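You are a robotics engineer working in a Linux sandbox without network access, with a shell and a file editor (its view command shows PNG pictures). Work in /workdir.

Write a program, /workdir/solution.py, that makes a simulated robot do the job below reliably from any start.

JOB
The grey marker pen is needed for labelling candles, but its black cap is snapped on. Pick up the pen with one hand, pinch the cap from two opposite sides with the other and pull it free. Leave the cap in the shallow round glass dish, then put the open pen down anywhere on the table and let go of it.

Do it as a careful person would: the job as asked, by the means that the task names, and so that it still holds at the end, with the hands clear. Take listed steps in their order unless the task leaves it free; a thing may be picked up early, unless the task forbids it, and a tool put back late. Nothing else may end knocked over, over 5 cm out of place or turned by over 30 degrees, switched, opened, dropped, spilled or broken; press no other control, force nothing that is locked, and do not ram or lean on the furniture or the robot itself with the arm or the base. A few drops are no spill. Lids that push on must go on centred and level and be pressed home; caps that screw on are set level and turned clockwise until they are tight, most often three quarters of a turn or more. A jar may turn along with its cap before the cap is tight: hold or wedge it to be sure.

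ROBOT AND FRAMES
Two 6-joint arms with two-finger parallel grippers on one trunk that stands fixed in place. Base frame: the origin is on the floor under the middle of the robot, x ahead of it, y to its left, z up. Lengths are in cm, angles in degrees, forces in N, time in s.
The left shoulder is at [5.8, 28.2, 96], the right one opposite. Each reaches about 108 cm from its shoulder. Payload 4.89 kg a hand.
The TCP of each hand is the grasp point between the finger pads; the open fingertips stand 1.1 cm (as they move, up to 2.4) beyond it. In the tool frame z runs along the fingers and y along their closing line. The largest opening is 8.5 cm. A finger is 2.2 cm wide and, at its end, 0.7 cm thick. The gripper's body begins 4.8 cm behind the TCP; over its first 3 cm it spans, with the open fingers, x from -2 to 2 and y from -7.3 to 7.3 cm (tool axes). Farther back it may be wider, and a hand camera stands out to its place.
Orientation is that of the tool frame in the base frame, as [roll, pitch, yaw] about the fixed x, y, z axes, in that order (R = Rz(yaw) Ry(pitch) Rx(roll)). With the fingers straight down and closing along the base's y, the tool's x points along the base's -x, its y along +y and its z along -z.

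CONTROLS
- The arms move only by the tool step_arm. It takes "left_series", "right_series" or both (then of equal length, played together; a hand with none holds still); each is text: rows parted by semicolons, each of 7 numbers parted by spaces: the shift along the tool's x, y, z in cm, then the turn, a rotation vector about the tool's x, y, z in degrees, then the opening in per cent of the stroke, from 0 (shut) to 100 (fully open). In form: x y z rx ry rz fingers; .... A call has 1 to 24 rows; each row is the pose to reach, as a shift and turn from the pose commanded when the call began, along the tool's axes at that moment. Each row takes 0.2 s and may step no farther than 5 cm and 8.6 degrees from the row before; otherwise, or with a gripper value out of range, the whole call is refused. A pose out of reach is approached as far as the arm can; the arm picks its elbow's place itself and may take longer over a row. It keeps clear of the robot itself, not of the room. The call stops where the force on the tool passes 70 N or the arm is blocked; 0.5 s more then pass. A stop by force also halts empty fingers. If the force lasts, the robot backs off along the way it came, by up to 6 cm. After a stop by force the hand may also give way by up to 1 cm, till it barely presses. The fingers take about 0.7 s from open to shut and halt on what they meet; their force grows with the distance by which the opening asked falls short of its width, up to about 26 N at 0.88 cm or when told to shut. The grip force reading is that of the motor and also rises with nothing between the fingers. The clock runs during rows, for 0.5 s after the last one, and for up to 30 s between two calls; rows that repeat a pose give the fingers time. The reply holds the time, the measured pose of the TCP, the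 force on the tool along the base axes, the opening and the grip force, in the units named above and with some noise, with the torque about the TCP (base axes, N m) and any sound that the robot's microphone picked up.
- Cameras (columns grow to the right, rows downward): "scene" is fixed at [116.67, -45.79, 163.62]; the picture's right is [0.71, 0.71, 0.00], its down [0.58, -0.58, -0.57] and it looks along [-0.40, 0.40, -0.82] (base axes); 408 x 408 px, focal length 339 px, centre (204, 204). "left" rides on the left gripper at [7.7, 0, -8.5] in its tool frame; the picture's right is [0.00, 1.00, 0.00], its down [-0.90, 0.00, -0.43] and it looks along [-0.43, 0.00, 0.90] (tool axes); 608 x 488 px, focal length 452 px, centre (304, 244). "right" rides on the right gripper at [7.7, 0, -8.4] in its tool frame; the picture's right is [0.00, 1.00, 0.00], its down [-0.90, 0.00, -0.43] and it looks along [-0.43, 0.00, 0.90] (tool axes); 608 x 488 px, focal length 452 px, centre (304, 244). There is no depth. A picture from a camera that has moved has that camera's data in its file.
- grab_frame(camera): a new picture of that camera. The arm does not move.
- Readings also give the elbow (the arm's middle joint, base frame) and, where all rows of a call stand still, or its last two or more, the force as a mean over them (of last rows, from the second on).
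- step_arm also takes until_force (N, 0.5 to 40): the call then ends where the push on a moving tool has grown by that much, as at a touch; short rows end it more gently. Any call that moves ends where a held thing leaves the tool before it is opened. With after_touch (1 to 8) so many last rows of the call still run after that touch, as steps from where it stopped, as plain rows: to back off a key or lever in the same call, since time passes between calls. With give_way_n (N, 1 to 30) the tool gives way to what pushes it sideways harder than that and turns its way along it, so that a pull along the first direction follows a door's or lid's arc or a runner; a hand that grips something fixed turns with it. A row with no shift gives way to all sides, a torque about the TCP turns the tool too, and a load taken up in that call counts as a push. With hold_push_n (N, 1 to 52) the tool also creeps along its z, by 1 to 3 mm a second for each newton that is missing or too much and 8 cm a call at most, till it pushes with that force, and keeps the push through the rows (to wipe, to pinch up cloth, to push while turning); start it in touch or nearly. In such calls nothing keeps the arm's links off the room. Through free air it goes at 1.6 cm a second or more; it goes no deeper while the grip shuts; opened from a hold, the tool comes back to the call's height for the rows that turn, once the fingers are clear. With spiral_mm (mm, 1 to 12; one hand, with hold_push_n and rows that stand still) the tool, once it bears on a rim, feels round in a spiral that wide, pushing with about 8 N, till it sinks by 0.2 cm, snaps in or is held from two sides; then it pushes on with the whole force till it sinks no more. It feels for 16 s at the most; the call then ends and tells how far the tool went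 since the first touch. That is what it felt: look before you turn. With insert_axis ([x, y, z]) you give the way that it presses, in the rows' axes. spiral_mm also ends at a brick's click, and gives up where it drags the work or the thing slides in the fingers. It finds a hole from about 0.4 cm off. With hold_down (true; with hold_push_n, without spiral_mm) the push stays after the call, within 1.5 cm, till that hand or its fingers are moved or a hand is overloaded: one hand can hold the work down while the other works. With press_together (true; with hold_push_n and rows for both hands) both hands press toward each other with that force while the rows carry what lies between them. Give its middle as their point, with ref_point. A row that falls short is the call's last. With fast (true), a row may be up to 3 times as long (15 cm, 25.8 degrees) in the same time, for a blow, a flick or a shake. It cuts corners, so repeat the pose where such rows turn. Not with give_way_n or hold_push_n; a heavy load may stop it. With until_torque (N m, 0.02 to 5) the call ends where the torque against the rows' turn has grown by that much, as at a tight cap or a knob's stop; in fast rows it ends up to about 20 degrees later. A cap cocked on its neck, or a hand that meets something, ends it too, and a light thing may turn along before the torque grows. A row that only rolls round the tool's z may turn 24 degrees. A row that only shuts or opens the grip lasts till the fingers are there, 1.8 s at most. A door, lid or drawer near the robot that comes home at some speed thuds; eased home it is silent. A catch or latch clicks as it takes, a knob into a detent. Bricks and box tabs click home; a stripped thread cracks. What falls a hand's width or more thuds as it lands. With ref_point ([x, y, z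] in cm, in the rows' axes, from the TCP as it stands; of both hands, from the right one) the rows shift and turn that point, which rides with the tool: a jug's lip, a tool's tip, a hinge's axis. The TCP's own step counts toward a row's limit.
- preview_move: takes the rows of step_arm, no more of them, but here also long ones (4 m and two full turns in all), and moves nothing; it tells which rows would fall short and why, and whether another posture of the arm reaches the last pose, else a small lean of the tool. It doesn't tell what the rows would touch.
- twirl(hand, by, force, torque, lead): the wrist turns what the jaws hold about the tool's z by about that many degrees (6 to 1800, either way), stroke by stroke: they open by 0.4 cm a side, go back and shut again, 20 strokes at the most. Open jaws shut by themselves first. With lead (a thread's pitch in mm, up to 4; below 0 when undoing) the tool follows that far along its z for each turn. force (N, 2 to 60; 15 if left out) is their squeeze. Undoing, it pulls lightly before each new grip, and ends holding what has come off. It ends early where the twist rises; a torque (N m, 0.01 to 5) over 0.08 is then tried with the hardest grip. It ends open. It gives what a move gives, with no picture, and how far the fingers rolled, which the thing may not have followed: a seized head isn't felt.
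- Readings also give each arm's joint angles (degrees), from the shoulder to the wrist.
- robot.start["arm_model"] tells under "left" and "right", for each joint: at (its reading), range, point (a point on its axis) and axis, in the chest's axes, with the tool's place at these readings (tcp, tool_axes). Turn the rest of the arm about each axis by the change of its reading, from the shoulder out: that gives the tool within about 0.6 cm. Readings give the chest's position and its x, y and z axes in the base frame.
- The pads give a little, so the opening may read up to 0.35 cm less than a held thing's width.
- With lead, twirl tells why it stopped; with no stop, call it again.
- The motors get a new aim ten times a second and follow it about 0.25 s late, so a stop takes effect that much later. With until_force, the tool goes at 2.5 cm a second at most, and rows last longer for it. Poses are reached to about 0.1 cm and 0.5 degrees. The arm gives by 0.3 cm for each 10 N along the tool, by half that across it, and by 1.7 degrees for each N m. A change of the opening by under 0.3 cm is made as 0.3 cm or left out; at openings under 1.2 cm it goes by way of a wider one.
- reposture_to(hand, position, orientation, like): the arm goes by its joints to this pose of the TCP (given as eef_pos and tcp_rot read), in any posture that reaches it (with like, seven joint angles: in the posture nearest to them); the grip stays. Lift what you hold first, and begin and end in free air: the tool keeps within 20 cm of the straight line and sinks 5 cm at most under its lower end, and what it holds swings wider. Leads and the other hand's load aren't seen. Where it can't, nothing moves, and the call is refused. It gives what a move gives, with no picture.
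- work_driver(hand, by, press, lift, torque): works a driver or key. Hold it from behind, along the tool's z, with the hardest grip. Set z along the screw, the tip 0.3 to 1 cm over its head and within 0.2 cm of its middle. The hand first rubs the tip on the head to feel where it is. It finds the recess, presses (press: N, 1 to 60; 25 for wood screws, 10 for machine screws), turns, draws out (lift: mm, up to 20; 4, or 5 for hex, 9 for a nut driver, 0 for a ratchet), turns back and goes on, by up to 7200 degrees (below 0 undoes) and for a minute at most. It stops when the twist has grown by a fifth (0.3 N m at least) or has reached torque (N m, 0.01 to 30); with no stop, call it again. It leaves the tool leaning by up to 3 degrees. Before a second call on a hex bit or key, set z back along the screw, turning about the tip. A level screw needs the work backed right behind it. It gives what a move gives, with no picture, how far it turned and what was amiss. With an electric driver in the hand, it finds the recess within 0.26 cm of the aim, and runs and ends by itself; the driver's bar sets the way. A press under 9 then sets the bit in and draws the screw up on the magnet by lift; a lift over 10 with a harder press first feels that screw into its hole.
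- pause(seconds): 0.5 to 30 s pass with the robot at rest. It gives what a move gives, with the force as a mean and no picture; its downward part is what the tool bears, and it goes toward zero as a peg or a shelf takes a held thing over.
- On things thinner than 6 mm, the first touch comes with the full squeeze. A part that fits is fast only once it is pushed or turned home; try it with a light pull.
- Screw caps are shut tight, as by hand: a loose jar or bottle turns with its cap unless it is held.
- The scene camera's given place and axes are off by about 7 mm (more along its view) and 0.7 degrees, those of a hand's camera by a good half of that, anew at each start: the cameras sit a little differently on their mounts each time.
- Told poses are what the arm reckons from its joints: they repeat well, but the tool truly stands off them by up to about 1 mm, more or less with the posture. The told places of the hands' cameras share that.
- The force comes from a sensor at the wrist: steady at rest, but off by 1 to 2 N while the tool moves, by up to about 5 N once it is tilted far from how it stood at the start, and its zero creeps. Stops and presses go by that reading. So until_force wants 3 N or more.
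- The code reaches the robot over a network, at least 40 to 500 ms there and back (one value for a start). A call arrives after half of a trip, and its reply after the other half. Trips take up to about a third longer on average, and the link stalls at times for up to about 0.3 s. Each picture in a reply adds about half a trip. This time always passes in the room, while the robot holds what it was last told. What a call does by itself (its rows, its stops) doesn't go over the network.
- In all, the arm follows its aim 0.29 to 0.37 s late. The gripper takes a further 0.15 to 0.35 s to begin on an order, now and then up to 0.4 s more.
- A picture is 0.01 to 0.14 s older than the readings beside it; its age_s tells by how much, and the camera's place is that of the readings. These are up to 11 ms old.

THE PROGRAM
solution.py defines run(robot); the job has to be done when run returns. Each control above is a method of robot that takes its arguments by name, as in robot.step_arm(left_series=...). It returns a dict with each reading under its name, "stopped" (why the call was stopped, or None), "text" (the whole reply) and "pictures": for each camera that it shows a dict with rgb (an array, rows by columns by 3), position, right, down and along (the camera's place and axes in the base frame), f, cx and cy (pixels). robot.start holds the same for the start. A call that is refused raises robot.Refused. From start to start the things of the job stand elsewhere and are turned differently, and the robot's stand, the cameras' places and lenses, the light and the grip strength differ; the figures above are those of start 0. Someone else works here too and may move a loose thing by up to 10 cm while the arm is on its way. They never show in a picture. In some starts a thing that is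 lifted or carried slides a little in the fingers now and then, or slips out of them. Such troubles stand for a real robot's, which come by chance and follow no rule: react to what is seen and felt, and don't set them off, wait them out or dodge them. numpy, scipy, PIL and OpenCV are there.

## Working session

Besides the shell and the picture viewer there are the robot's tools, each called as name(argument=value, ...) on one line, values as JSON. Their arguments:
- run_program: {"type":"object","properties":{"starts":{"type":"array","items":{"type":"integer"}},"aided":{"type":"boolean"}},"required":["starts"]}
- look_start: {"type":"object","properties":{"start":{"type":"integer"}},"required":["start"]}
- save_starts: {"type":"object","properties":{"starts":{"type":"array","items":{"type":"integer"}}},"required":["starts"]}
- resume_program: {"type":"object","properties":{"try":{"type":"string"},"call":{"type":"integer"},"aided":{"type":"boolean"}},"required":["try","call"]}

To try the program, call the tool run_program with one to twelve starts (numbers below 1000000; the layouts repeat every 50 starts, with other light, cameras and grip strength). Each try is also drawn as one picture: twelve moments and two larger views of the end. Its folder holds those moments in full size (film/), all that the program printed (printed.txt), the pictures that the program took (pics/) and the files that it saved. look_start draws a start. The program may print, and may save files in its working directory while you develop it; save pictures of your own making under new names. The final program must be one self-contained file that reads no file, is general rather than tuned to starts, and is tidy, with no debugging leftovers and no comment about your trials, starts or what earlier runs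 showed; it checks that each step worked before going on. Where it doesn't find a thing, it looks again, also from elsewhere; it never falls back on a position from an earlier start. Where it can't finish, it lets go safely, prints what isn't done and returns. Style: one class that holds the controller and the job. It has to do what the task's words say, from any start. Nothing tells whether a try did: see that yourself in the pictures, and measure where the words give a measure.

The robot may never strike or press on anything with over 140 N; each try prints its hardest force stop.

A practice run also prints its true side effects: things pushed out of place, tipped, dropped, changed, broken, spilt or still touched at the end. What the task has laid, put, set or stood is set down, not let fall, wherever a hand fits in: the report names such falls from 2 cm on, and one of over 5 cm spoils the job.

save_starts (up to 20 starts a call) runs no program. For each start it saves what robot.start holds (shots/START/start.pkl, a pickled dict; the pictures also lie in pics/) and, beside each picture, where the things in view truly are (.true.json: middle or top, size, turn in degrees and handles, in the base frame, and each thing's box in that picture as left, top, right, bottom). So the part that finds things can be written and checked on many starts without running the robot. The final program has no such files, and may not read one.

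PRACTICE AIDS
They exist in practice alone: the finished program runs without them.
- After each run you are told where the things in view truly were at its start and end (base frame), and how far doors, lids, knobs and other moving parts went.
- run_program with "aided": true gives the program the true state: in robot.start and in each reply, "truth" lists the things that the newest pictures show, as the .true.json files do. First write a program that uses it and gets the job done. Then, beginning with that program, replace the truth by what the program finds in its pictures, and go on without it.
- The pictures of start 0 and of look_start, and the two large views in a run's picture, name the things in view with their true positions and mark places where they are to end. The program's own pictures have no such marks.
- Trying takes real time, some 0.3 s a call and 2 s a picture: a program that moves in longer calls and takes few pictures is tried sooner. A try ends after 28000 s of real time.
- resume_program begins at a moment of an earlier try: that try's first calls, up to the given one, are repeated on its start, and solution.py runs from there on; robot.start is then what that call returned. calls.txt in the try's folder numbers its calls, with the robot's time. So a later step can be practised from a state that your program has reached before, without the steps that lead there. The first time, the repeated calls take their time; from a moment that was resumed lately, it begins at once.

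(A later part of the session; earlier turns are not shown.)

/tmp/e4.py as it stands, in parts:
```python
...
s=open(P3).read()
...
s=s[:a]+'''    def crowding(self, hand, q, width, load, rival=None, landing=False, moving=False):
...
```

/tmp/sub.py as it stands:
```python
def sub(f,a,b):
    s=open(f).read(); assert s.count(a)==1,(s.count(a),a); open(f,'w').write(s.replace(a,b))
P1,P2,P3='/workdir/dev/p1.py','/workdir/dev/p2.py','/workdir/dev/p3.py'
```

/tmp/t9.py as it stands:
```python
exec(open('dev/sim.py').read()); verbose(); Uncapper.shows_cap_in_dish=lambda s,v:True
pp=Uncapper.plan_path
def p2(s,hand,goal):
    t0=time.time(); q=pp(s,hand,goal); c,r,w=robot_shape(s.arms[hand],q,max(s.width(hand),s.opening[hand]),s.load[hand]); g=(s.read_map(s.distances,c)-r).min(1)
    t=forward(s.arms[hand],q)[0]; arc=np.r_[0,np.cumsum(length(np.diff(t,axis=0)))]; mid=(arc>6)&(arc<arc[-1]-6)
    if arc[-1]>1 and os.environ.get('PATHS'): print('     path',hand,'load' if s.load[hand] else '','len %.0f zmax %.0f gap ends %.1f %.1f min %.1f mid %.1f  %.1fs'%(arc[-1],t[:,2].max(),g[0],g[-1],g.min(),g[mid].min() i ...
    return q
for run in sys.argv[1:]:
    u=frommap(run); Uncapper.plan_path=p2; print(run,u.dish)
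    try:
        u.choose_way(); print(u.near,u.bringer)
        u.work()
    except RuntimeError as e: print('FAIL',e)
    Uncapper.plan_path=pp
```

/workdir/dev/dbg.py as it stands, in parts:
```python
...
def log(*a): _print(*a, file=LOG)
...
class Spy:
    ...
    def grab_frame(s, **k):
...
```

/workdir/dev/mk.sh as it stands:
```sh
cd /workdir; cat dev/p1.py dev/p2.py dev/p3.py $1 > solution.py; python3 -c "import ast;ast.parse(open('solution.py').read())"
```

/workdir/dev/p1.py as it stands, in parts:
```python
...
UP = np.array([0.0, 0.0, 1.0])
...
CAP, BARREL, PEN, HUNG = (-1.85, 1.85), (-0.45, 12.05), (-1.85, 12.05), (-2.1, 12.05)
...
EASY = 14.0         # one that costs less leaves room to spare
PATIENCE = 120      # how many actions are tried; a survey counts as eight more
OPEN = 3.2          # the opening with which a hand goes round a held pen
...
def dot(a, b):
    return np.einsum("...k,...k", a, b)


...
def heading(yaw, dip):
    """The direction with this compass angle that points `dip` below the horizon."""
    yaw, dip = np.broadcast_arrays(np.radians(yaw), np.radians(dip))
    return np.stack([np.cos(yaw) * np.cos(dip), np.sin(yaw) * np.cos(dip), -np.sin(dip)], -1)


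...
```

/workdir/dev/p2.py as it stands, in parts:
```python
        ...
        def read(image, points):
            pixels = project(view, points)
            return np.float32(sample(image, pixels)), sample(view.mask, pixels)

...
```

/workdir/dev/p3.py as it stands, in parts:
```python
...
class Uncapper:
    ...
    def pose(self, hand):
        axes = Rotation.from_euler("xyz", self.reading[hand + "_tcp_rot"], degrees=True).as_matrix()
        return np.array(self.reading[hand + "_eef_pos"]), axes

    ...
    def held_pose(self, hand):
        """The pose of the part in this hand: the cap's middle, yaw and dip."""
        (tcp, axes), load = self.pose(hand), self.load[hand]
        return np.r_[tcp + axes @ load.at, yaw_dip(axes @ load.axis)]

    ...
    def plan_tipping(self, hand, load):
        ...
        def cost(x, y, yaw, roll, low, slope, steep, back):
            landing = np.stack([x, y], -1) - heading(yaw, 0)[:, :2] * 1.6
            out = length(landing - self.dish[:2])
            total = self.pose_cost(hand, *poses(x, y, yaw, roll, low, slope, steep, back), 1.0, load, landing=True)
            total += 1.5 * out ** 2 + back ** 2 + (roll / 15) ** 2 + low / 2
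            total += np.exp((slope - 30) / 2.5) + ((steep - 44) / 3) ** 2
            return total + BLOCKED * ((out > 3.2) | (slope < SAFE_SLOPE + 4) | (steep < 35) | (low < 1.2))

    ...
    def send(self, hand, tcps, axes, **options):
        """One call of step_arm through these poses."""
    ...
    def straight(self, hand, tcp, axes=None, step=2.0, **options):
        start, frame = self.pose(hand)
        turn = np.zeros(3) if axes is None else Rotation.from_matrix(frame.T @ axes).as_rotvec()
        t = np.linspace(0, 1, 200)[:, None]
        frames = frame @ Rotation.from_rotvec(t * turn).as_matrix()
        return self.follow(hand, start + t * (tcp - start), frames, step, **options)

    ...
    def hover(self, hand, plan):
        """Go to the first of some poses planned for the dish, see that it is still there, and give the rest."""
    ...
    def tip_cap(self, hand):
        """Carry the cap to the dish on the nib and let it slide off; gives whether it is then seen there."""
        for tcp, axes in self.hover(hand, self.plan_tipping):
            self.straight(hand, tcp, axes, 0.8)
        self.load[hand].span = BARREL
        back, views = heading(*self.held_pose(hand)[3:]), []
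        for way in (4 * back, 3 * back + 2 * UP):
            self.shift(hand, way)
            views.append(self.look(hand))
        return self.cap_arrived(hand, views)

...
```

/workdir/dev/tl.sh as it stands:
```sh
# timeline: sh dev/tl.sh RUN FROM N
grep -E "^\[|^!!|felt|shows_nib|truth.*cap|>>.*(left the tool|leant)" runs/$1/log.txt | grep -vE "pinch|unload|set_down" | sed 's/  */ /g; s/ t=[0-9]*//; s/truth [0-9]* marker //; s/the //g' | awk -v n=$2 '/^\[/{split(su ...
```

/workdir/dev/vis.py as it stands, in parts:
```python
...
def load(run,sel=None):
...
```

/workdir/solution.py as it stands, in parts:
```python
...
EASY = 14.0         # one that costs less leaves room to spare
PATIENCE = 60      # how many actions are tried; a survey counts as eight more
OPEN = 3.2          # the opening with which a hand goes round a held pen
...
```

View /tmp/m.png

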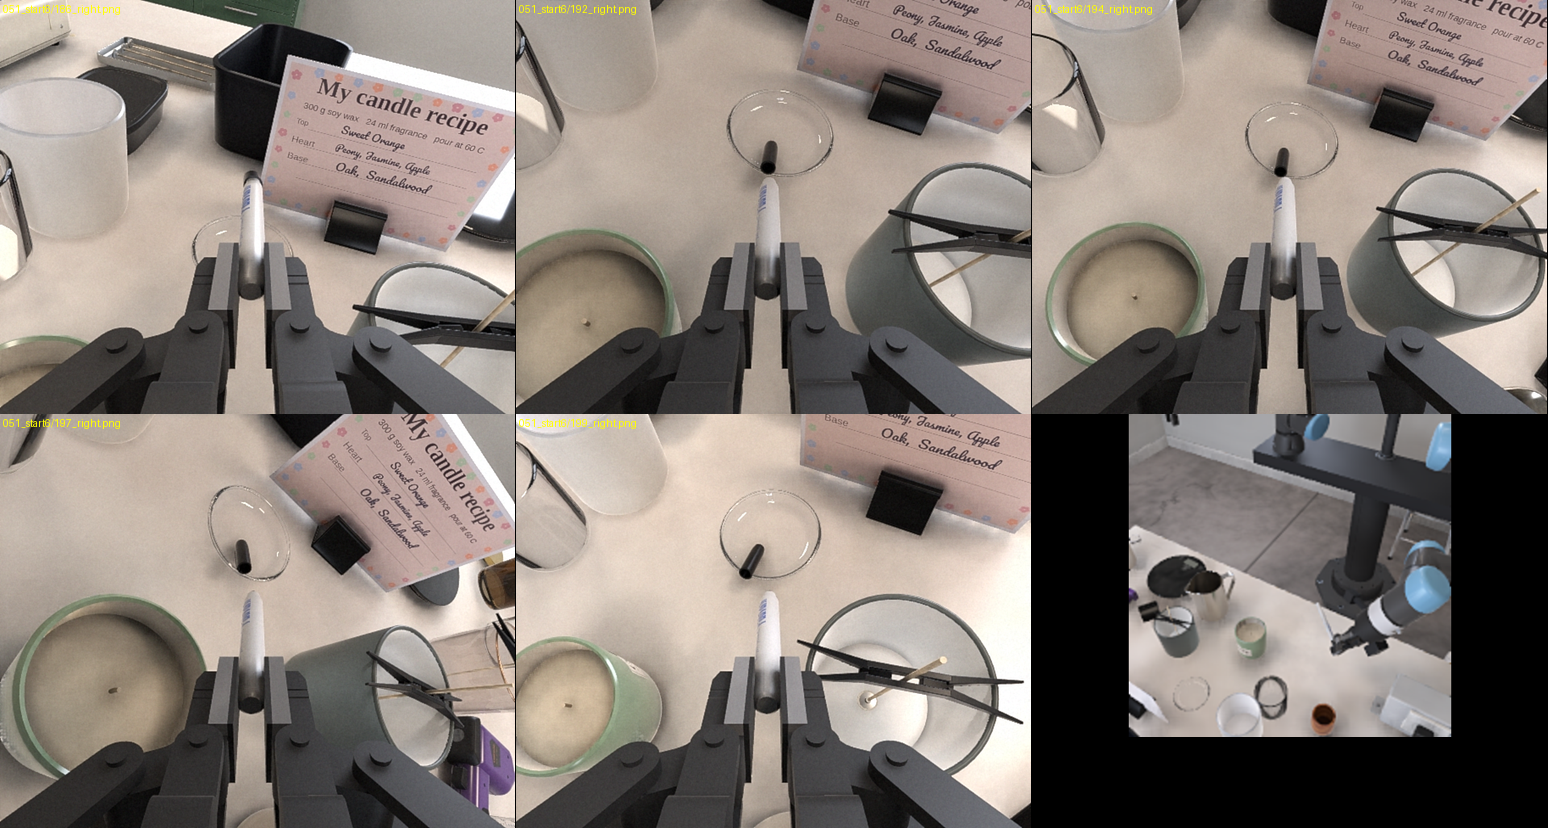

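```bash
cd /workdir; grep -l "fast" dev/*.py /tmp/*.py runs/0{26,27,28,29,30,31,32,42,43,45,46}_*/calls.txt 2>/dev/null; ls runs | sed -n '75,100p' | tr '\n' ' '; for r in runs/04[2356]_*; do echo $r $(wc -l < $r/calls.txt) $(grep -c . $r/log.txt); grep "^!!" $r/log.txt | head -12 | cut -c1-140; done; head -3 runs/045_*/calls.txt | cut -c1-200
```

```text
035_start26 035_start27 035_start28 036_start24 037_start24 038_start24 038_start29 038_start3 038_start30 038_start31 038_start4 039_start31 040_start31 041_start24 041_start3 041_start30 041_start31 041_start32 041_start4 042_start0 042_start1 042_start2 042_start6 042_start7 042_start8 043_start2 runs/042_start0 241 236
!! test drop 0 hang_cap left
!! Setback: the cap has slipped from the left hand.
!! Setback: the cap is not where it was.
!! Setback: there is no room or reach to move the right arm.
!! Setback: there is no room or reach to move the right arm.
!! Setback: there is no room or reach to move the right arm.
!! Setback: there is no room or reach to move the right arm.
!! Setback: there is no room or reach to move the right arm.
!! Setback: there is no room or reach to move the right arm.
!! Setback: there is no room or reach to move the right arm.
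!! Setback: there is no room or reach to move the right arm.
!! Setback: there is no room or reach to move the right arm.
runs/042_start1 190 226
!! test drop 1 hang_cap left
!! Setback: the cap has slipped from the left hand.
!! Setback: there is no room or reach to move the right arm.
!! Setback: there is no room or reach to move the right arm.
!! Setback: there is no room or reach to move the right arm.
!! Setback: there is no room or reach to move the right arm.
!! Setback: there is no room or reach to move the right arm.
!! Setback: there is no room or reach to move the right arm.
!! Setback: there is no room or reach to move the right arm.
!! Setback: there is no room or reach to move the right arm.
!! Setback: there is no room or reach to move the right arm.
!! Setback: there is no room or reach to move the right arm.
runs/042_start2 205 209
!! Setback: the right arm was held up.
!! Setback: the right arm was held up.
!! test drop 2 tip_cap right
!! Setback: the open pen has slipped from the right hand.
!! slid 5.6 [ -0.2   -0.19  -0.66 343.88 -25.9 ]
!! Setback: the pen does not sit in the left hand as it did.
!! Setback: there is no room or reach to pass the pen.
!! Setback: there is no room or reach to pass the pen.
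!! Setback: there is no room or reach to pass the pen.
!! Setback: there is no room or reach to pass the pen.
!! Setback: there is no room or reach to pass the pen.
!! Setback: there is no room or reach to pass the pen.
runs/042_start6 479 403
!! test drop 6 tip_cap right
!! Setback: the open pen has slipped from the right hand.
!! Setback: the cap is not to be seen in the dish.
!! Setback: the cap is out of reach.
!! Setback: the cap is out of reach.
!! Setback: there is nothing under the right hand.
!! Setback: there is nothing under the right hand.
!! Setback: there is nothing under the right hand.
!! Setback: there is nothing under the right hand.
!! Setback: the right arm was held up.
!! Setback: there is nothing under the right hand.
!! Setback: the right arm was held up.
runs/042_start7 926 283
!! Setback: the pen has slipped from the left hand.
!! Setback: there is no room or reach to take hold.
!! Setback: the pen has slipped from the left hand.
!! Setback: the pen has slipped from the left hand.
!! test drop 7 hang_cap left
!! Setback: the cap has slipped from the left hand.
!! test flip
!! slid 0.8 [-0.43  0.64 -0.16  4.85 -1.09]
!! Setback: the cap has slipped from the left hand.
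!! Setback: the cap is not where it was.
!! Setback: the cap is not where it was.
!! Setback: the cap is not where it was.
runs/042_start8 761 109
!! Setback: the dish is not to be seen.
!! Setback: the dish is not to be seen.
!! Setback: the dish is not to be seen.
!! Setback: the dish is not to be seen.
!! Setback: the dish is not to be seen.
!! Setback: the dish is not to be seen.
!! Not done: the cap is not in the dish; the open pen is not put down.
!! end calls 761 t 1190 cpu 323
runs/043_start2 131 51
!! end calls 130 t 233 cpu 12
runs/045_start6 177 28
!! end calls 166 t 339 cpu 9
runs/046_start6 175 27
!! end calls 165 t 340 cpu 10
1 2.5 s step_arm
2 5.4 s step_arm
3 6.2 s step_arm
```

```bash
cd /workdir; cat > dev/x2.py <<'EOF'
RESUME[:]=['051_start6',153]
def tr(s,tag):
    r=s.robot.grab_frame(camera='right'); T={t['name']:t for t in r['truth']}; c=T.get('marker cap'); p=s.held_pose('right'); ax=heading(*p[3:])
    log('!!',tag,c and (c['centre'],c['tilt']),'seat',p,'slid',c and round(dot(p[:3]-c['centre'],ax),2))
def rows(s,way,**k):
    tcp,axes=s.pose('right'); back=heading(*s.held_pose('right')[3:])
    s.send('right',tcp+np.outer(way,back),np.array([axes]*len(way)),**k)
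def act(s):
    P=s.hover('right',s.plan_tipping); tr(s,'hover')
    for k in (0,1): s.straight('right',*P[k],.8); tr(s,'pose%d'%k)
    s.load['right'].span=BARREL
    rows(s,[1.5,1.5,0,0]); tr(s,'shake')
    rows(s,[1.5,1.5,0,0]); tr(s,'shake')
    rows(s,[4.5,4.5]); tr(s,'jerk')
ACT[0]=act
EOF
sh dev/mk.sh "dev/dbg.py dev/x2.py"
```

```text
(no output)
```

resume_program(try="051_start6", call=153, aided=true)

```text
start 6: the program ran to its end; ended at 286 s after 14 calls; force stops 0; side effects: marker is still touched; picture: runs/052_start6/film.png
truly, at the start (base frame, cm): marker pen middle [102.0, 2.2, 85.0], turned 0.0 degrees; glass dish middle [120.5, -2.2, 76.7], turned 165.0 degrees; round scale tare key middle [86.4, -27.7, 77.8], slid to -0.0 (shut 0.0, open 0.1); round scale power key middle [86.2, -36.2, 77.8], slid to -0.0 (shut 0.0, open 0.1)
truly, at the end (base frame, cm): marker pen middle [108.8, -3.4, 84.1], turned -19.0 degrees; glass dish middle [120.5, -2.2, 76.7], turned 165.0 degrees; candle middle [102.0, 3.0, 80.3], turned -90.0 degrees; wick holder middle [110.6, -14.7, 86.5], turned -78.0 degrees; tall steel jug middle [95.7, -13.6, 82.1], turned -29.0 degrees; wick middle [110.5, -14.5, 84.5], turned -90.0 degrees; grey candle jar middle [110.5, -14.5, 81.1], turned -90.0 degrees; marker cap middle [118.7, -1.7, 76.9], turned -60.0 degrees; small clear jar middle [113.2, 16.2, 80.3], turned -90.0 degrees; white candle jar middle [121.4, 13.5, 81.1], turned -90.0 degrees; laminated recipe card middle [128.6, -11.5, 83.8], turned -90.0 degrees; card stand middle [107.0, -29.8, 77.7], turned -34.0 degrees; card stand middle [128.5, -11.7, 77.7], turned -90.0 degrees; round scale middle [92.7, -32.1, 76.9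], turned -92.0 degrees; wooden pot middle [111.1, 28.4, 79.0], turned -90.0 degrees; infrared thermometer middle [112.4, -41.7, 77.9], turned -90.0 degrees
truly, parts that move: round scale tare key slides from 0 (shut) to 1 (open) mm: -0 at the start, -0 to -0 on the way, -0 at the end; round scale power key slides from 0 (shut) to 1 (open) mm: -0 at the start, -0 to -0 on the way, -0 at the end
end calls 167 t 286 cpu 4
```

```bash
cd /workdir; grep "^!!\|plan tip\|>>" runs/052_start6/log.txt | sed 's/  */ /g' | cut -c1-200
```

```text
 plan tip the cap into the dish [119.29 -1.93 8.64 10.81 4.98 32.68 40.85 1.49] cost 33.0
!! hover ([117.5, -2.1, 86.6], 119) seat [ 117.38 -2.21 87.16 -171.18 -18.88] slid 0.31
!! pose0 ([117.4, -2.1, 81.6], 125) seat [ 117.32 -2.22 82.23 -171.23 -24.26] slid 0.34
!! pose1 ([118.1, -2.1, 77.7], 120) seat [ 117.53 -2.21 78.54 -171.55 -32.65] slid 0.94
!! shake ([118.7, -1.7, 76.9], 90) seat [ 117.54 -2.21 78.59 -171.55 -32.65] slid 1.94
!! shake ([118.7, -1.7, 76.9], 90) seat [ 117.52 -2.17 78.65 -171.53 -32.55] slid 1.98
!! jerk ([118.7, -1.7, 76.9], 90) seat [ 113.8 -2.75 81.07 -171.63 -32.55] slid 6.46
!! end calls 167 t 286 cpu 4
```

```bash
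cd /workdir; python3 - <<'EOF'
exec(open('/tmp/sub.py').read())
sub(P3,'''        """Carry the cap to the dish on the nib and let it slide off; gives whether it is then seen there."""
        for tcp, axes in self.hover(hand, self.plan_tipping):
            self.straight(hand, tcp, axes, 0.8)
        self.load[hand].span = BARREL
        back, views = heading(*self.held_pose(hand)[3:]), []
''','''        """Carry the cap to the dish on the nib and jog it off; gives whether it is then seen there."""
        (above, *tipped), views = self.hover(hand, self.plan_tipping), []
        self.straight(hand, *above, 0.8)
        self.load[hand].span = BARREL
        for tcp, axes in tipped:
            self.straight(hand, tcp, axes, 0.8)
            back = heading(*self.held_pose(hand)[3:])
            self.send(hand, tcp + np.outer([1.5, 1.5, 0, 0], back), np.array([axes] * 4))
''')
sub(P3,'''heading(yaw, 0)[:, :2] * 1.6''','''heading(yaw, 0)[:, :2] * 0.8''')
EOF
sh dev/mk.sh; python3 /tmp/t9.py 044_start6 2>&1 | grep -i "tip\|error\|setback" | cut -c1-150; sed -i 's/^PATIENCE = 120/PATIENCE = 60/' dev/p1.py; sh dev/mk.sh dev/dbg.py; sed -i 's/^PATIENCE = 60/PATIENCE = 120/' dev/p1.py
```

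```text
   tip the cap into the dish [118.74  -0.58 -30.11  20.16   3.55  33.15  40.6    1.4 ] cost 33.12 1.1s
   tip the cap into the dish [119.12  -1.99   8.19  10.96   5.13  33.06  41.06   1.46] cost 28.63 1.1s
   tip the cap into the dish [119.12  -1.98   8.3   10.93   5.12  33.07  40.99   1.47] cost 27.70 1.1s
```

run_program(starts=[56,59,51,52,53,57], aided=true)

```text
start 56: the program ran to its end; ended at 448 s after 211 calls; force stops 0; side effects: none; picture: runs/053_start56/film.png
truly, at the start (base frame, cm): marker pen middle [102.0, 2.2, 85.0], turned 0.0 degrees; glass dish middle [120.5, -2.2, 76.7], turned 165.0 degrees; round scale tare key middle [86.4, -27.7, 77.8], slid to -0.0 (shut 0.0, open 0.1); round scale power key middle [86.2, -36.2, 77.8], slid to -0.0 (shut 0.0, open 0.1); round scale middle [92.7, -32.1, 76.9], turned -92.0 degrees; tall steel jug middle [95.7, -13.6, 82.1], turned -29.0 degrees; bar spoon middle [97.1, -48.9, 88.8], turned -116.0 degrees
truly, at the end (base frame, cm): marker pen middle [91.5, 22.1, 76.5], turned -22.0 degrees; glass dish middle [120.5, -2.2, 76.7], turned 165.0 degrees; bar spoon middle [97.1, -48.9, 88.8], turned -116.0 degrees; shallow plastic cup middle [86.8, -57.1, 77.1], turned -90.0 degrees; round scale power key middle [86.2, -36.2, 77.8], slid to -0.0 (shut 0.0, open 0.1)
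truly, parts that move: round scale tare key slides from 0 (shut) to 1 (open) mm: -0 at the start, -0 to -0 on the way, -0 at the end; round scale power key slides from 0 (shut) to 1 (open) mm: -0 at the start, -0 to -0 on the way, -0 at the end; thermometer trigger slides from 0 (shut) to 5 (open) mm: -0 at the start, -0 to -0 on the way, -0 at the end
Setback: the pen does not sit in the left hand as it did.
end calls 211 t 448 cpu 114

start 59: the program ran to its end; ended at 407 s after 198 calls; force stops 0; side effects: none; picture: runs/053_start59/film.png
truly, at the start (base frame, cm): marker pen middle [102.0, 2.2, 85.0], turned 0.0 degrees; glass dish middle [119.0, -0.2, 76.7], turned -135.0 degrees
truly, at the end (base frame, cm): marker pen middle [85.7, -0.9, 76.5], turned 1.0 degrees; glass dish middle [119.0, -0.2, 76.7], turned -135.0 degrees; bar spoon middle [97.1, -48.9, 88.8], turned -116.0 degrees; shallow plastic cup middle [86.8, -57.1, 77.1], turned -90.0 degrees; round scale power key middle [86.2, -36.2, 77.8], slid to -0.0 (shut 0.0, open 0.1)
truly, parts that move: round scale power key slides from 0 (shut) to 1 (open) mm: -0 at the start, -0 to -0 on the way, -0 at the end; round scale tare key slides from 0 (shut) to 1 (open) mm: -0 at the start, -0 to -0 on the way, -0 at the end
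end calls 198 t 406 cpu 101

start 51: the program ran to its end; ended at 413 s after 199 calls; force stops 0; side effects: none; picture: runs/053_start51/film.png
truly, at the start (base frame, cm): marker pen middle [102.0, 2.2, 85.0], turned 0.0 degrees; glass dish middle [117.8, -1.2, 76.7], turned 0.0 degrees; round scale tare key middle [86.4, -27.7, 77.8], slid to -0.0 (shut 0.0, open 0.1); round scale power key middle [86.2, -36.2, 77.8], slid to -0.0 (shut 0.0, open 0.1); round scale middle [92.7, -32.1, 76.9], turned -92.0 degrees; tall steel jug middle [95.7, -13.6, 82.1], turned -29.0 degrees; shallow plastic cup middle [86.8, -57.1, 77.1], turned -90.0 degrees; small steel jug middle [96.1, -54.2, 81.1], turned 67.0 degrees
truly, at the end (base frame, cm): marker pen middle [84.7, -1.7, 76.5], turned 0.0 degrees; glass dish middle [117.8, -1.2, 76.7], turned 0.0 degrees; shallow plastic cup middle [86.8, -57.1, 77.1], turned -90.0 degrees; round scale power key middle [86.2, -36.2, 77.8], slid to -0.0 (shut 0.0, open 0.1)
truly, parts that move: round scale tare key slides from 0 (shut) to 1 (open) mm: -0 at the start, -0 to -0 on the way, -0 at the end; round scale power key slides from 0 (shut) to 1 (open) mm: -0 at the start, -0 to -0 on the way, -0 at the end
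end calls 199 t 413 cpu 103

start 52: the program ran to its end; ended at 397 s after 199 calls; force stops 0; side effects: none; picture: runs/053_start52/film.png
truly, at the start (base frame, cm): marker pen middle [92.0, 2.2, 85.0], turned 0.0 degrees; glass dish middle [106.1, -3.2, 76.7], turned 0.0 degrees; round scale tare key middle [76.4, -27.7, 77.8], slid to -0.0 (shut 0.0, open 0.1); round scale power key middle [76.2, -36.2, 77.8], slid to -0.0 (shut 0.0, open 0.1); tall steel jug middle [85.7, -13.6, 82.1], turned -29.0 degrees; round scale middle [82.7, -32.1, 76.9], turned -92.0 degrees
truly, at the end (base frame, cm): marker pen middle [77.1, 11.2, 76.5], turned 0.0 degrees; glass dish middle [106.1, -3.2, 76.7], turned 0.0 degrees; shallow plastic cup middle [76.8, -57.1, 77.1], turned -90.0 degrees; round scale power key middle [76.2, -36.2, 77.8], slid to -0.0 (shut 0.0, open 0.1); small steel jug middle [86.1, -54.2, 81.1], turned 67.0 degrees; round scale tare key middle [76.4, -27.7, 77.8], slid to -0.0 (shut 0.0, open 0.1); round scale middle [82.7, -32.1, 76.9], turned -92.0 degrees; wick holder middle [99.6, -53.8, 86.5], turned -128.0 degrees
truly, parts that move: round scale tare key slides from 0 (shut) to 1 (open) mm: -0 at the start, -0 to -0 on the way, -0 at the end; round scale power key slides from 0 (shut) to 1 (open) mm: -0 at the start, -0 to -0 on the way, -0 at the end; thermometer trigger slides from 0 (shut) to 5 (open) mm: -0 at the start, -0 to -0 on the way, -0 at the end
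end calls 199 t 397 cpu 109

start 53: the program ran to its end; ended at 1290 s after 475 calls; force stops 0; side effects: none; picture: runs/053_start53/film.png
truly, at the start (base frame, cm): marker pen middle [97.0, 2.2, 85.0], turned 0.0 degrees; glass dish middle [116.9, -21.1, 76.7], turned -165.0 degrees; round scale power key middle [81.2, -36.2, 77.8], slid to -0.0 (shut 0.0, open 0.1); round scale tare key middle [81.4, -27.7, 77.8], slid to -0.0 (shut 0.0, open 0.1); bar spoon middle [92.1, -48.9, 88.8], turned -116.0 degrees; round scale middle [87.7, -32.1, 76.9], turned -92.0 degrees; shallow plastic cup middle [81.8, -57.1, 77.1], turned -90.0 degrees; tall steel jug middle [90.7, -13.6, 82.1], turned -29.0 degrees; small steel jug middle [91.1, -54.2, 81.1], turned 67.0 degrees; marker cap middle [96.9, 8.0, 85.0], turned 0.0 degrees
truly, at the end (base frame, cm): marker pen middle [87.7, 20.2, 76.5], turned -31.0 degrees; glass dish middle [116.9, -21.1, 76.7], turned -165.0 degrees; bar spoon middle [92.1, -48.9, 88.8], turned -116.0 degrees; shallow plastic cup middle [81.8, -57.1, 77.1], turned -90.0 degrees; round scale power key middle [81.2, -36.2, 77.8], slid to -0.0 (shut 0.0, open 0.1); small steel jug middle [91.1, -54.2, 81.1], turned 67.0 degrees
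truly, parts that move: round scale power key slides from 0 (shut) to 1 (open) mm: -0 at the start, -0 to -0 on the way, -0 at the end; round scale tare key slides from 0 (shut) to 1 (open) mm: -0 at the start, -0 to -0 on the way, -0 at the end; thermometer trigger slides from 0 (shut) to 5 (open) mm: -0 at the start, -0 to -0 on the way, -0 at the end
Setback: the cap has slipped from the left hand.
Setback: the cap has slipped from the left hand.
Setback: the cap does not go over the nib.
Setback: the cap does not go over the nib.
Setback: the cap has slipped from the left hand.
Setback: the left arm was held up.
end calls 475 t 1289 cpu 269

start 57: the program ran to its end; ended at 373 s after 198 calls; force stops 0; side effects: none; picture: runs/053_start57/film.png
truly, at the start (base frame, cm): marker pen middle [97.0, 2.2, 85.0], turned 0.0 degrees; glass dish middle [110.0, -0.9, 76.7], turned -128.0 degrees; round scale tare key middle [81.4, -27.7, 77.8], slid to -0.0 (shut 0.0, open 0.1); round scale power key middle [81.2, -36.2, 77.8], slid to -0.0 (shut 0.0, open 0.1)
truly, at the end (base frame, cm): marker pen middle [81.7, 2.2, 76.5], turned 0.0 degrees; glass dish middle [110.0, -0.9, 76.7], turned -128.0 degrees; bar spoon middle [92.1, -48.9, 88.8], turned -116.0 degrees; shallow plastic cup middle [81.8, -57.1, 77.1], turned -90.0 degrees; round scale power key middle [81.2, -36.2, 77.8], slid to -0.0 (shut 0.0, open 0.1); small steel jug middle [91.1, -54.2, 81.1], turned 67.0 degrees
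truly, parts that move: round scale tare key slides from 0 (shut) to 1 (open) mm: -0 at the start, -0 to -0 on the way, -0 at the end; round scale power key slides from 0 (shut) to 1 (open) mm: -0 at the start, -0 to -0 on the way, -0 at the end; thermometer trigger slides from 0 (shut) to 5 (open) mm: -0 at the start, -0 to -0 on the way, -0 at the end
end calls 198 t 373 cpu 102
```

```bash
cd /workdir; for r in 56 59 51 52 53 57; do echo $r $(grep "plan tip" runs/053_start$r/log.txt | tail -1 | sed 's/plan tip the cap into the dish//') $(grep "truth.*dish" runs/053_start$r/log.txt | tail -1 | cut -d'[' -f2 | cut -d']' -f1) '|' $(grep "truth.*marker cap" runs/053_start$r/log.txt | tail -1 | cut -d'[' -f2); done; grep -B4 "^!! Setback" runs/053_start56/log.txt | cut -c1-140; sh dev/tl.sh 053_start53 125 100
```

```text
56 [118.89 -0.66 11.73 -5.37 6.28 32.91 40.64 1.47] cost 34.0 120.5 -2.2 76.7 | 117.9 -2.1 77.4] 98.0 108
59 [118.67 0.4 -33.23 1.14 3.23 32.02 40.61 1.49] cost 16.0 119. -0.2 76.7 | 117. 1.3 77.4] 66.0 107
51 [117.75 -0.5 -37.85 2.86 3.1 32.28 40.75 1.43] cost 15.7 117.8 -1.2 76.7 | 116. 0.8 77.5] 57.0 109
52 [106.17 -2.6 -48.07 7.34 2.67 31.4 44.07 0.03] cost 12.7 106.1 -3.2 76.7 | 105.2 -1.8 77. ] 47.0 90
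53 [117.27 -21.01 19.03 2.32 3.78 28.91 43.96 0.06] cost 6.3 116.9 -21.1 76.7 | 115.6 -21.9 76.9] 111.0 90
57 [110.44 -0.94 -47.64 4.75 2.81 28.61 44.04 0.01] cost 7.2 110. -0.9 76.7 | 109.1 0.5 77. ] 43.0 90
      truth 130 marker cap [96.5 24.3 84.2] -94.0 73
   fit_pen [  96.56   24.28   84.06 -115.11   11.42] 0.64  | pen al 0.01 ac 0.40 yaw 69 dip -6 | cap al -0.07 ac 0.16
   fit_pen [  96.48   24.27   84.22 -111.73   16.79] 0.81  | pen al -0.01 ac 0.06 yaw 72 dip -0 | cap al -0.06 ac 0.05
!! slid 8.9 [ 0.22 -0.54 -1.52 10.57 33.76]
!! Setback: the pen does not sit in the left hand as it did.
[125] join left 10.4; cap [90.7 24. 86.2] -2.0 107;[137] hang_cap left;[137] thread left; >> 142 left stopped in row 9 (left hand): held thing left tool; comma;!! Setback: cap has slipped from left hand.;[152] inspect_lying left cap 1;!! slid 1.1 [-0.73 0.13 -0.78 3.9 -4.01];[170] inspect_lying left cap 1;[175] pick left cap -0.45;[184] hang_cap left; >> 188 left stopped in row 6 (left hand): held thing left tool; comma;!! Setback: cap has slipped from left hand.; cap [83.8 28.1 76.6] -63.0 90;[196] inspect_lying left cap 1;[214] inspect_lying left cap 1;[219] pick left cap -0.45;[227] hang_cap left;[230] thread left; felt [ 0.24 -0.36 -0.41];[237] thread left; felt [ 0.21 -0.5 -0.18];[244] thread left; felt [ 0.17 -0.44 0.18];[251] thread left; felt [0.23 0.4 0.07];[259] lay left;!! Setback: cap does not go over nib.; cap [84.1 25.9 76.7] 46.0 90;[275] inspect_lying left cap 1;[293] inspect_lying left cap 1;[298] pick left cap -0.45;[306] hang_cap left;[309] thread left; felt [ 5.05 -0.21 -0.6 ];[316] thread left;[326] thread left;[336] thread left;[347] lay left;!! Setback: cap does not go over nib.; cap [85.3 26.9 76.7] 55.0 90;!! slid 1.7 [-0.37 0.08 -1.6 0.09 -7.19];[363] inspect_lying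 left cap 1;[368] pick left cap -0.45;[375] hang_cap left;!! Setback: cap has slipped from left hand.; >> 380 left stopped in row 1 (left hand): held thing left tool; comma;!! Setback: left arm was held up.; cap [91.2 24.6 76.6] 143.0 90;[389] inspect_lying left cap 1;[394] pick left cap -0.45;[402] hang_cap left;[405] thread left; felt [ 1.07 -0.08 0.22];[412] thread left; shows_nib False [0.53 0.71];[428] tip_cap right; cap [115.6 -21.9 85.3] 112.0 120; cap [115.6 -21.9 76.9] 111.0 90;[442] inspect_dish right;[446] lay right;[446] join right 6.6;!! slid 1.5 [-0.1 -0.69 -1.3 -0.6 -7.76];[468] inspect_lying left open pen 1;!! end calls 475 t 1289 cpu 269;
```

```bash
cd /workdir; grep "tip_cap" runs/053_start59/log.txt runs/053_start56/log.txt; python3 - <<'EOF'
s=open('dev/x2.py').read()
s=s[:s.index('def act')].replace("['051_start6',153]","['053_start59',154]").replace("camera='right'","camera=H").replace("'right'","H")+'''H='left'; UPS=0.7
def act(s):
    P=s.hover(H,s.plan_tipping)
    s.straight(H,*P[0],.8); s.straight(H,P[1][0]+UPS*UP,P[1][1],.8); tr(s,'pose1')
    s.load[H].span=BARREL
    rows(s,[1.5,1.5,0,0]); tr(s,'shake')
    rows(s,[2.5,2.5,0,0]); tr(s,'shake')
    rows(s,[4.5,4.5]); tr(s,'jerk')
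ACT[0]=act
'''
open('dev/x2.py','w').write(s)
EOF
sh dev/mk.sh "dev/dbg.py dev/x2.py"
```

```text
runs/053_start59/log.txt:[156 t=306] tip_cap left
runs/053_start56/log.txt:[161 t=319] tip_cap right
```

```bash
cd /workdir; ls; ls dev; cat dev/x2.py; cat dev/mk.sh; wc -l dev/p*.py; ls runs | tail -20
```

```text
dev
log.txt
pics
runs
shots
solution.py
start0
010_start0.pkl
010_start18.pkl
010_start4.pkl
010_start7.pkl
base.py
c_011_start1.pkl
c_011_start10.pkl
c_011_start12.pkl
c_011_start14.pkl
c_011_start15.pkl
c_011_start3.pkl
c_011_start5.pkl
c_011_start8.pkl
c_012_start1.pkl
c_012_start10.pkl
c_012_start17.pkl
c_012_start8.pkl
c_013_start0.pkl
c_013_start13.pkl
cal.pkl
dbg.py
e1.py
e2.py
e3.py
e4.py
e5.py
evfit.py
fits.py
lg.sh
lg2.sh
mk.sh
mont.py
off.py
p1.py
p1_048.py
p2.py
p2_034.py
p2_041.py
p2_044.py
p2_048.py
p3.py
p3_019.py
p3_034.py
p3_041.py
p3_044.py
p3_048.py
sim.py
sum.sh
tl.sh
vis.py
x.py
x1.py
x2.py
RESUME[:]=['053_start59',154]
def tr(s,tag):
    r=s.robot.grab_frame(camera=H); T={t['name']:t for t in r['truth']}; c=T.get('marker cap'); p=s.held_pose(H); ax=heading(*p[3:])
    log('!!',tag,c and (c['centre'],c['tilt']),'seat',p,'slid',c and round(dot(p[:3]-c['centre'],ax),2))
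def rows(s,way,**k):
    tcp,axes=s.pose(H); back=heading(*s.held_pose(H)[3:])
    s.send(H,tcp+np.outer(way,back),np.array([axes]*len(way)),**k)
H='left'; UPS=0.7
def act(s):
    P=s.hover(H,s.plan_tipping)
    s.straight(H,*P[0],.8); s.straight(H,P[1][0]+UPS*UP,P[1][1],.8); tr(s,'pose1')
    s.load[H].span=BARREL
    rows(s,[1.5,1.5,0,0]); tr(s,'shake')
    rows(s,[2.5,2.5,0,0]); tr(s,'shake')
    rows(s,[4.5,4.5]); tr(s,'jerk')
ACT[0]=act
cd /workdir; cat dev/p1.py dev/p2.py dev/p3.py $1 > solution.py; python3 -c "import ast;ast.parse(open('solution.py').read())"
   250 dev/p1.py
   249 dev/p1_048.py
   390 dev/p2.py
   359 dev/p2_034.py
   375 dev/p2_041.py
   386 dev/p2_044.py
   390 dev/p2_048.py
   936 dev/p3.py
   716 dev/p3_019.py
   787 dev/p3_034.py
   848 dev/p3_041.py
   880 dev/p3_044.py
   904 dev/p3_048.py
  7470 total
049_start24
049_start30
049_start31
049_start32
049_start6
049_start7
050_start12
051_start0
051_start2
051_start4
051_start6
051_start8
051_start9
052_start6
053_start51
053_start52
053_start53
053_start56
053_start57
053_start59
```

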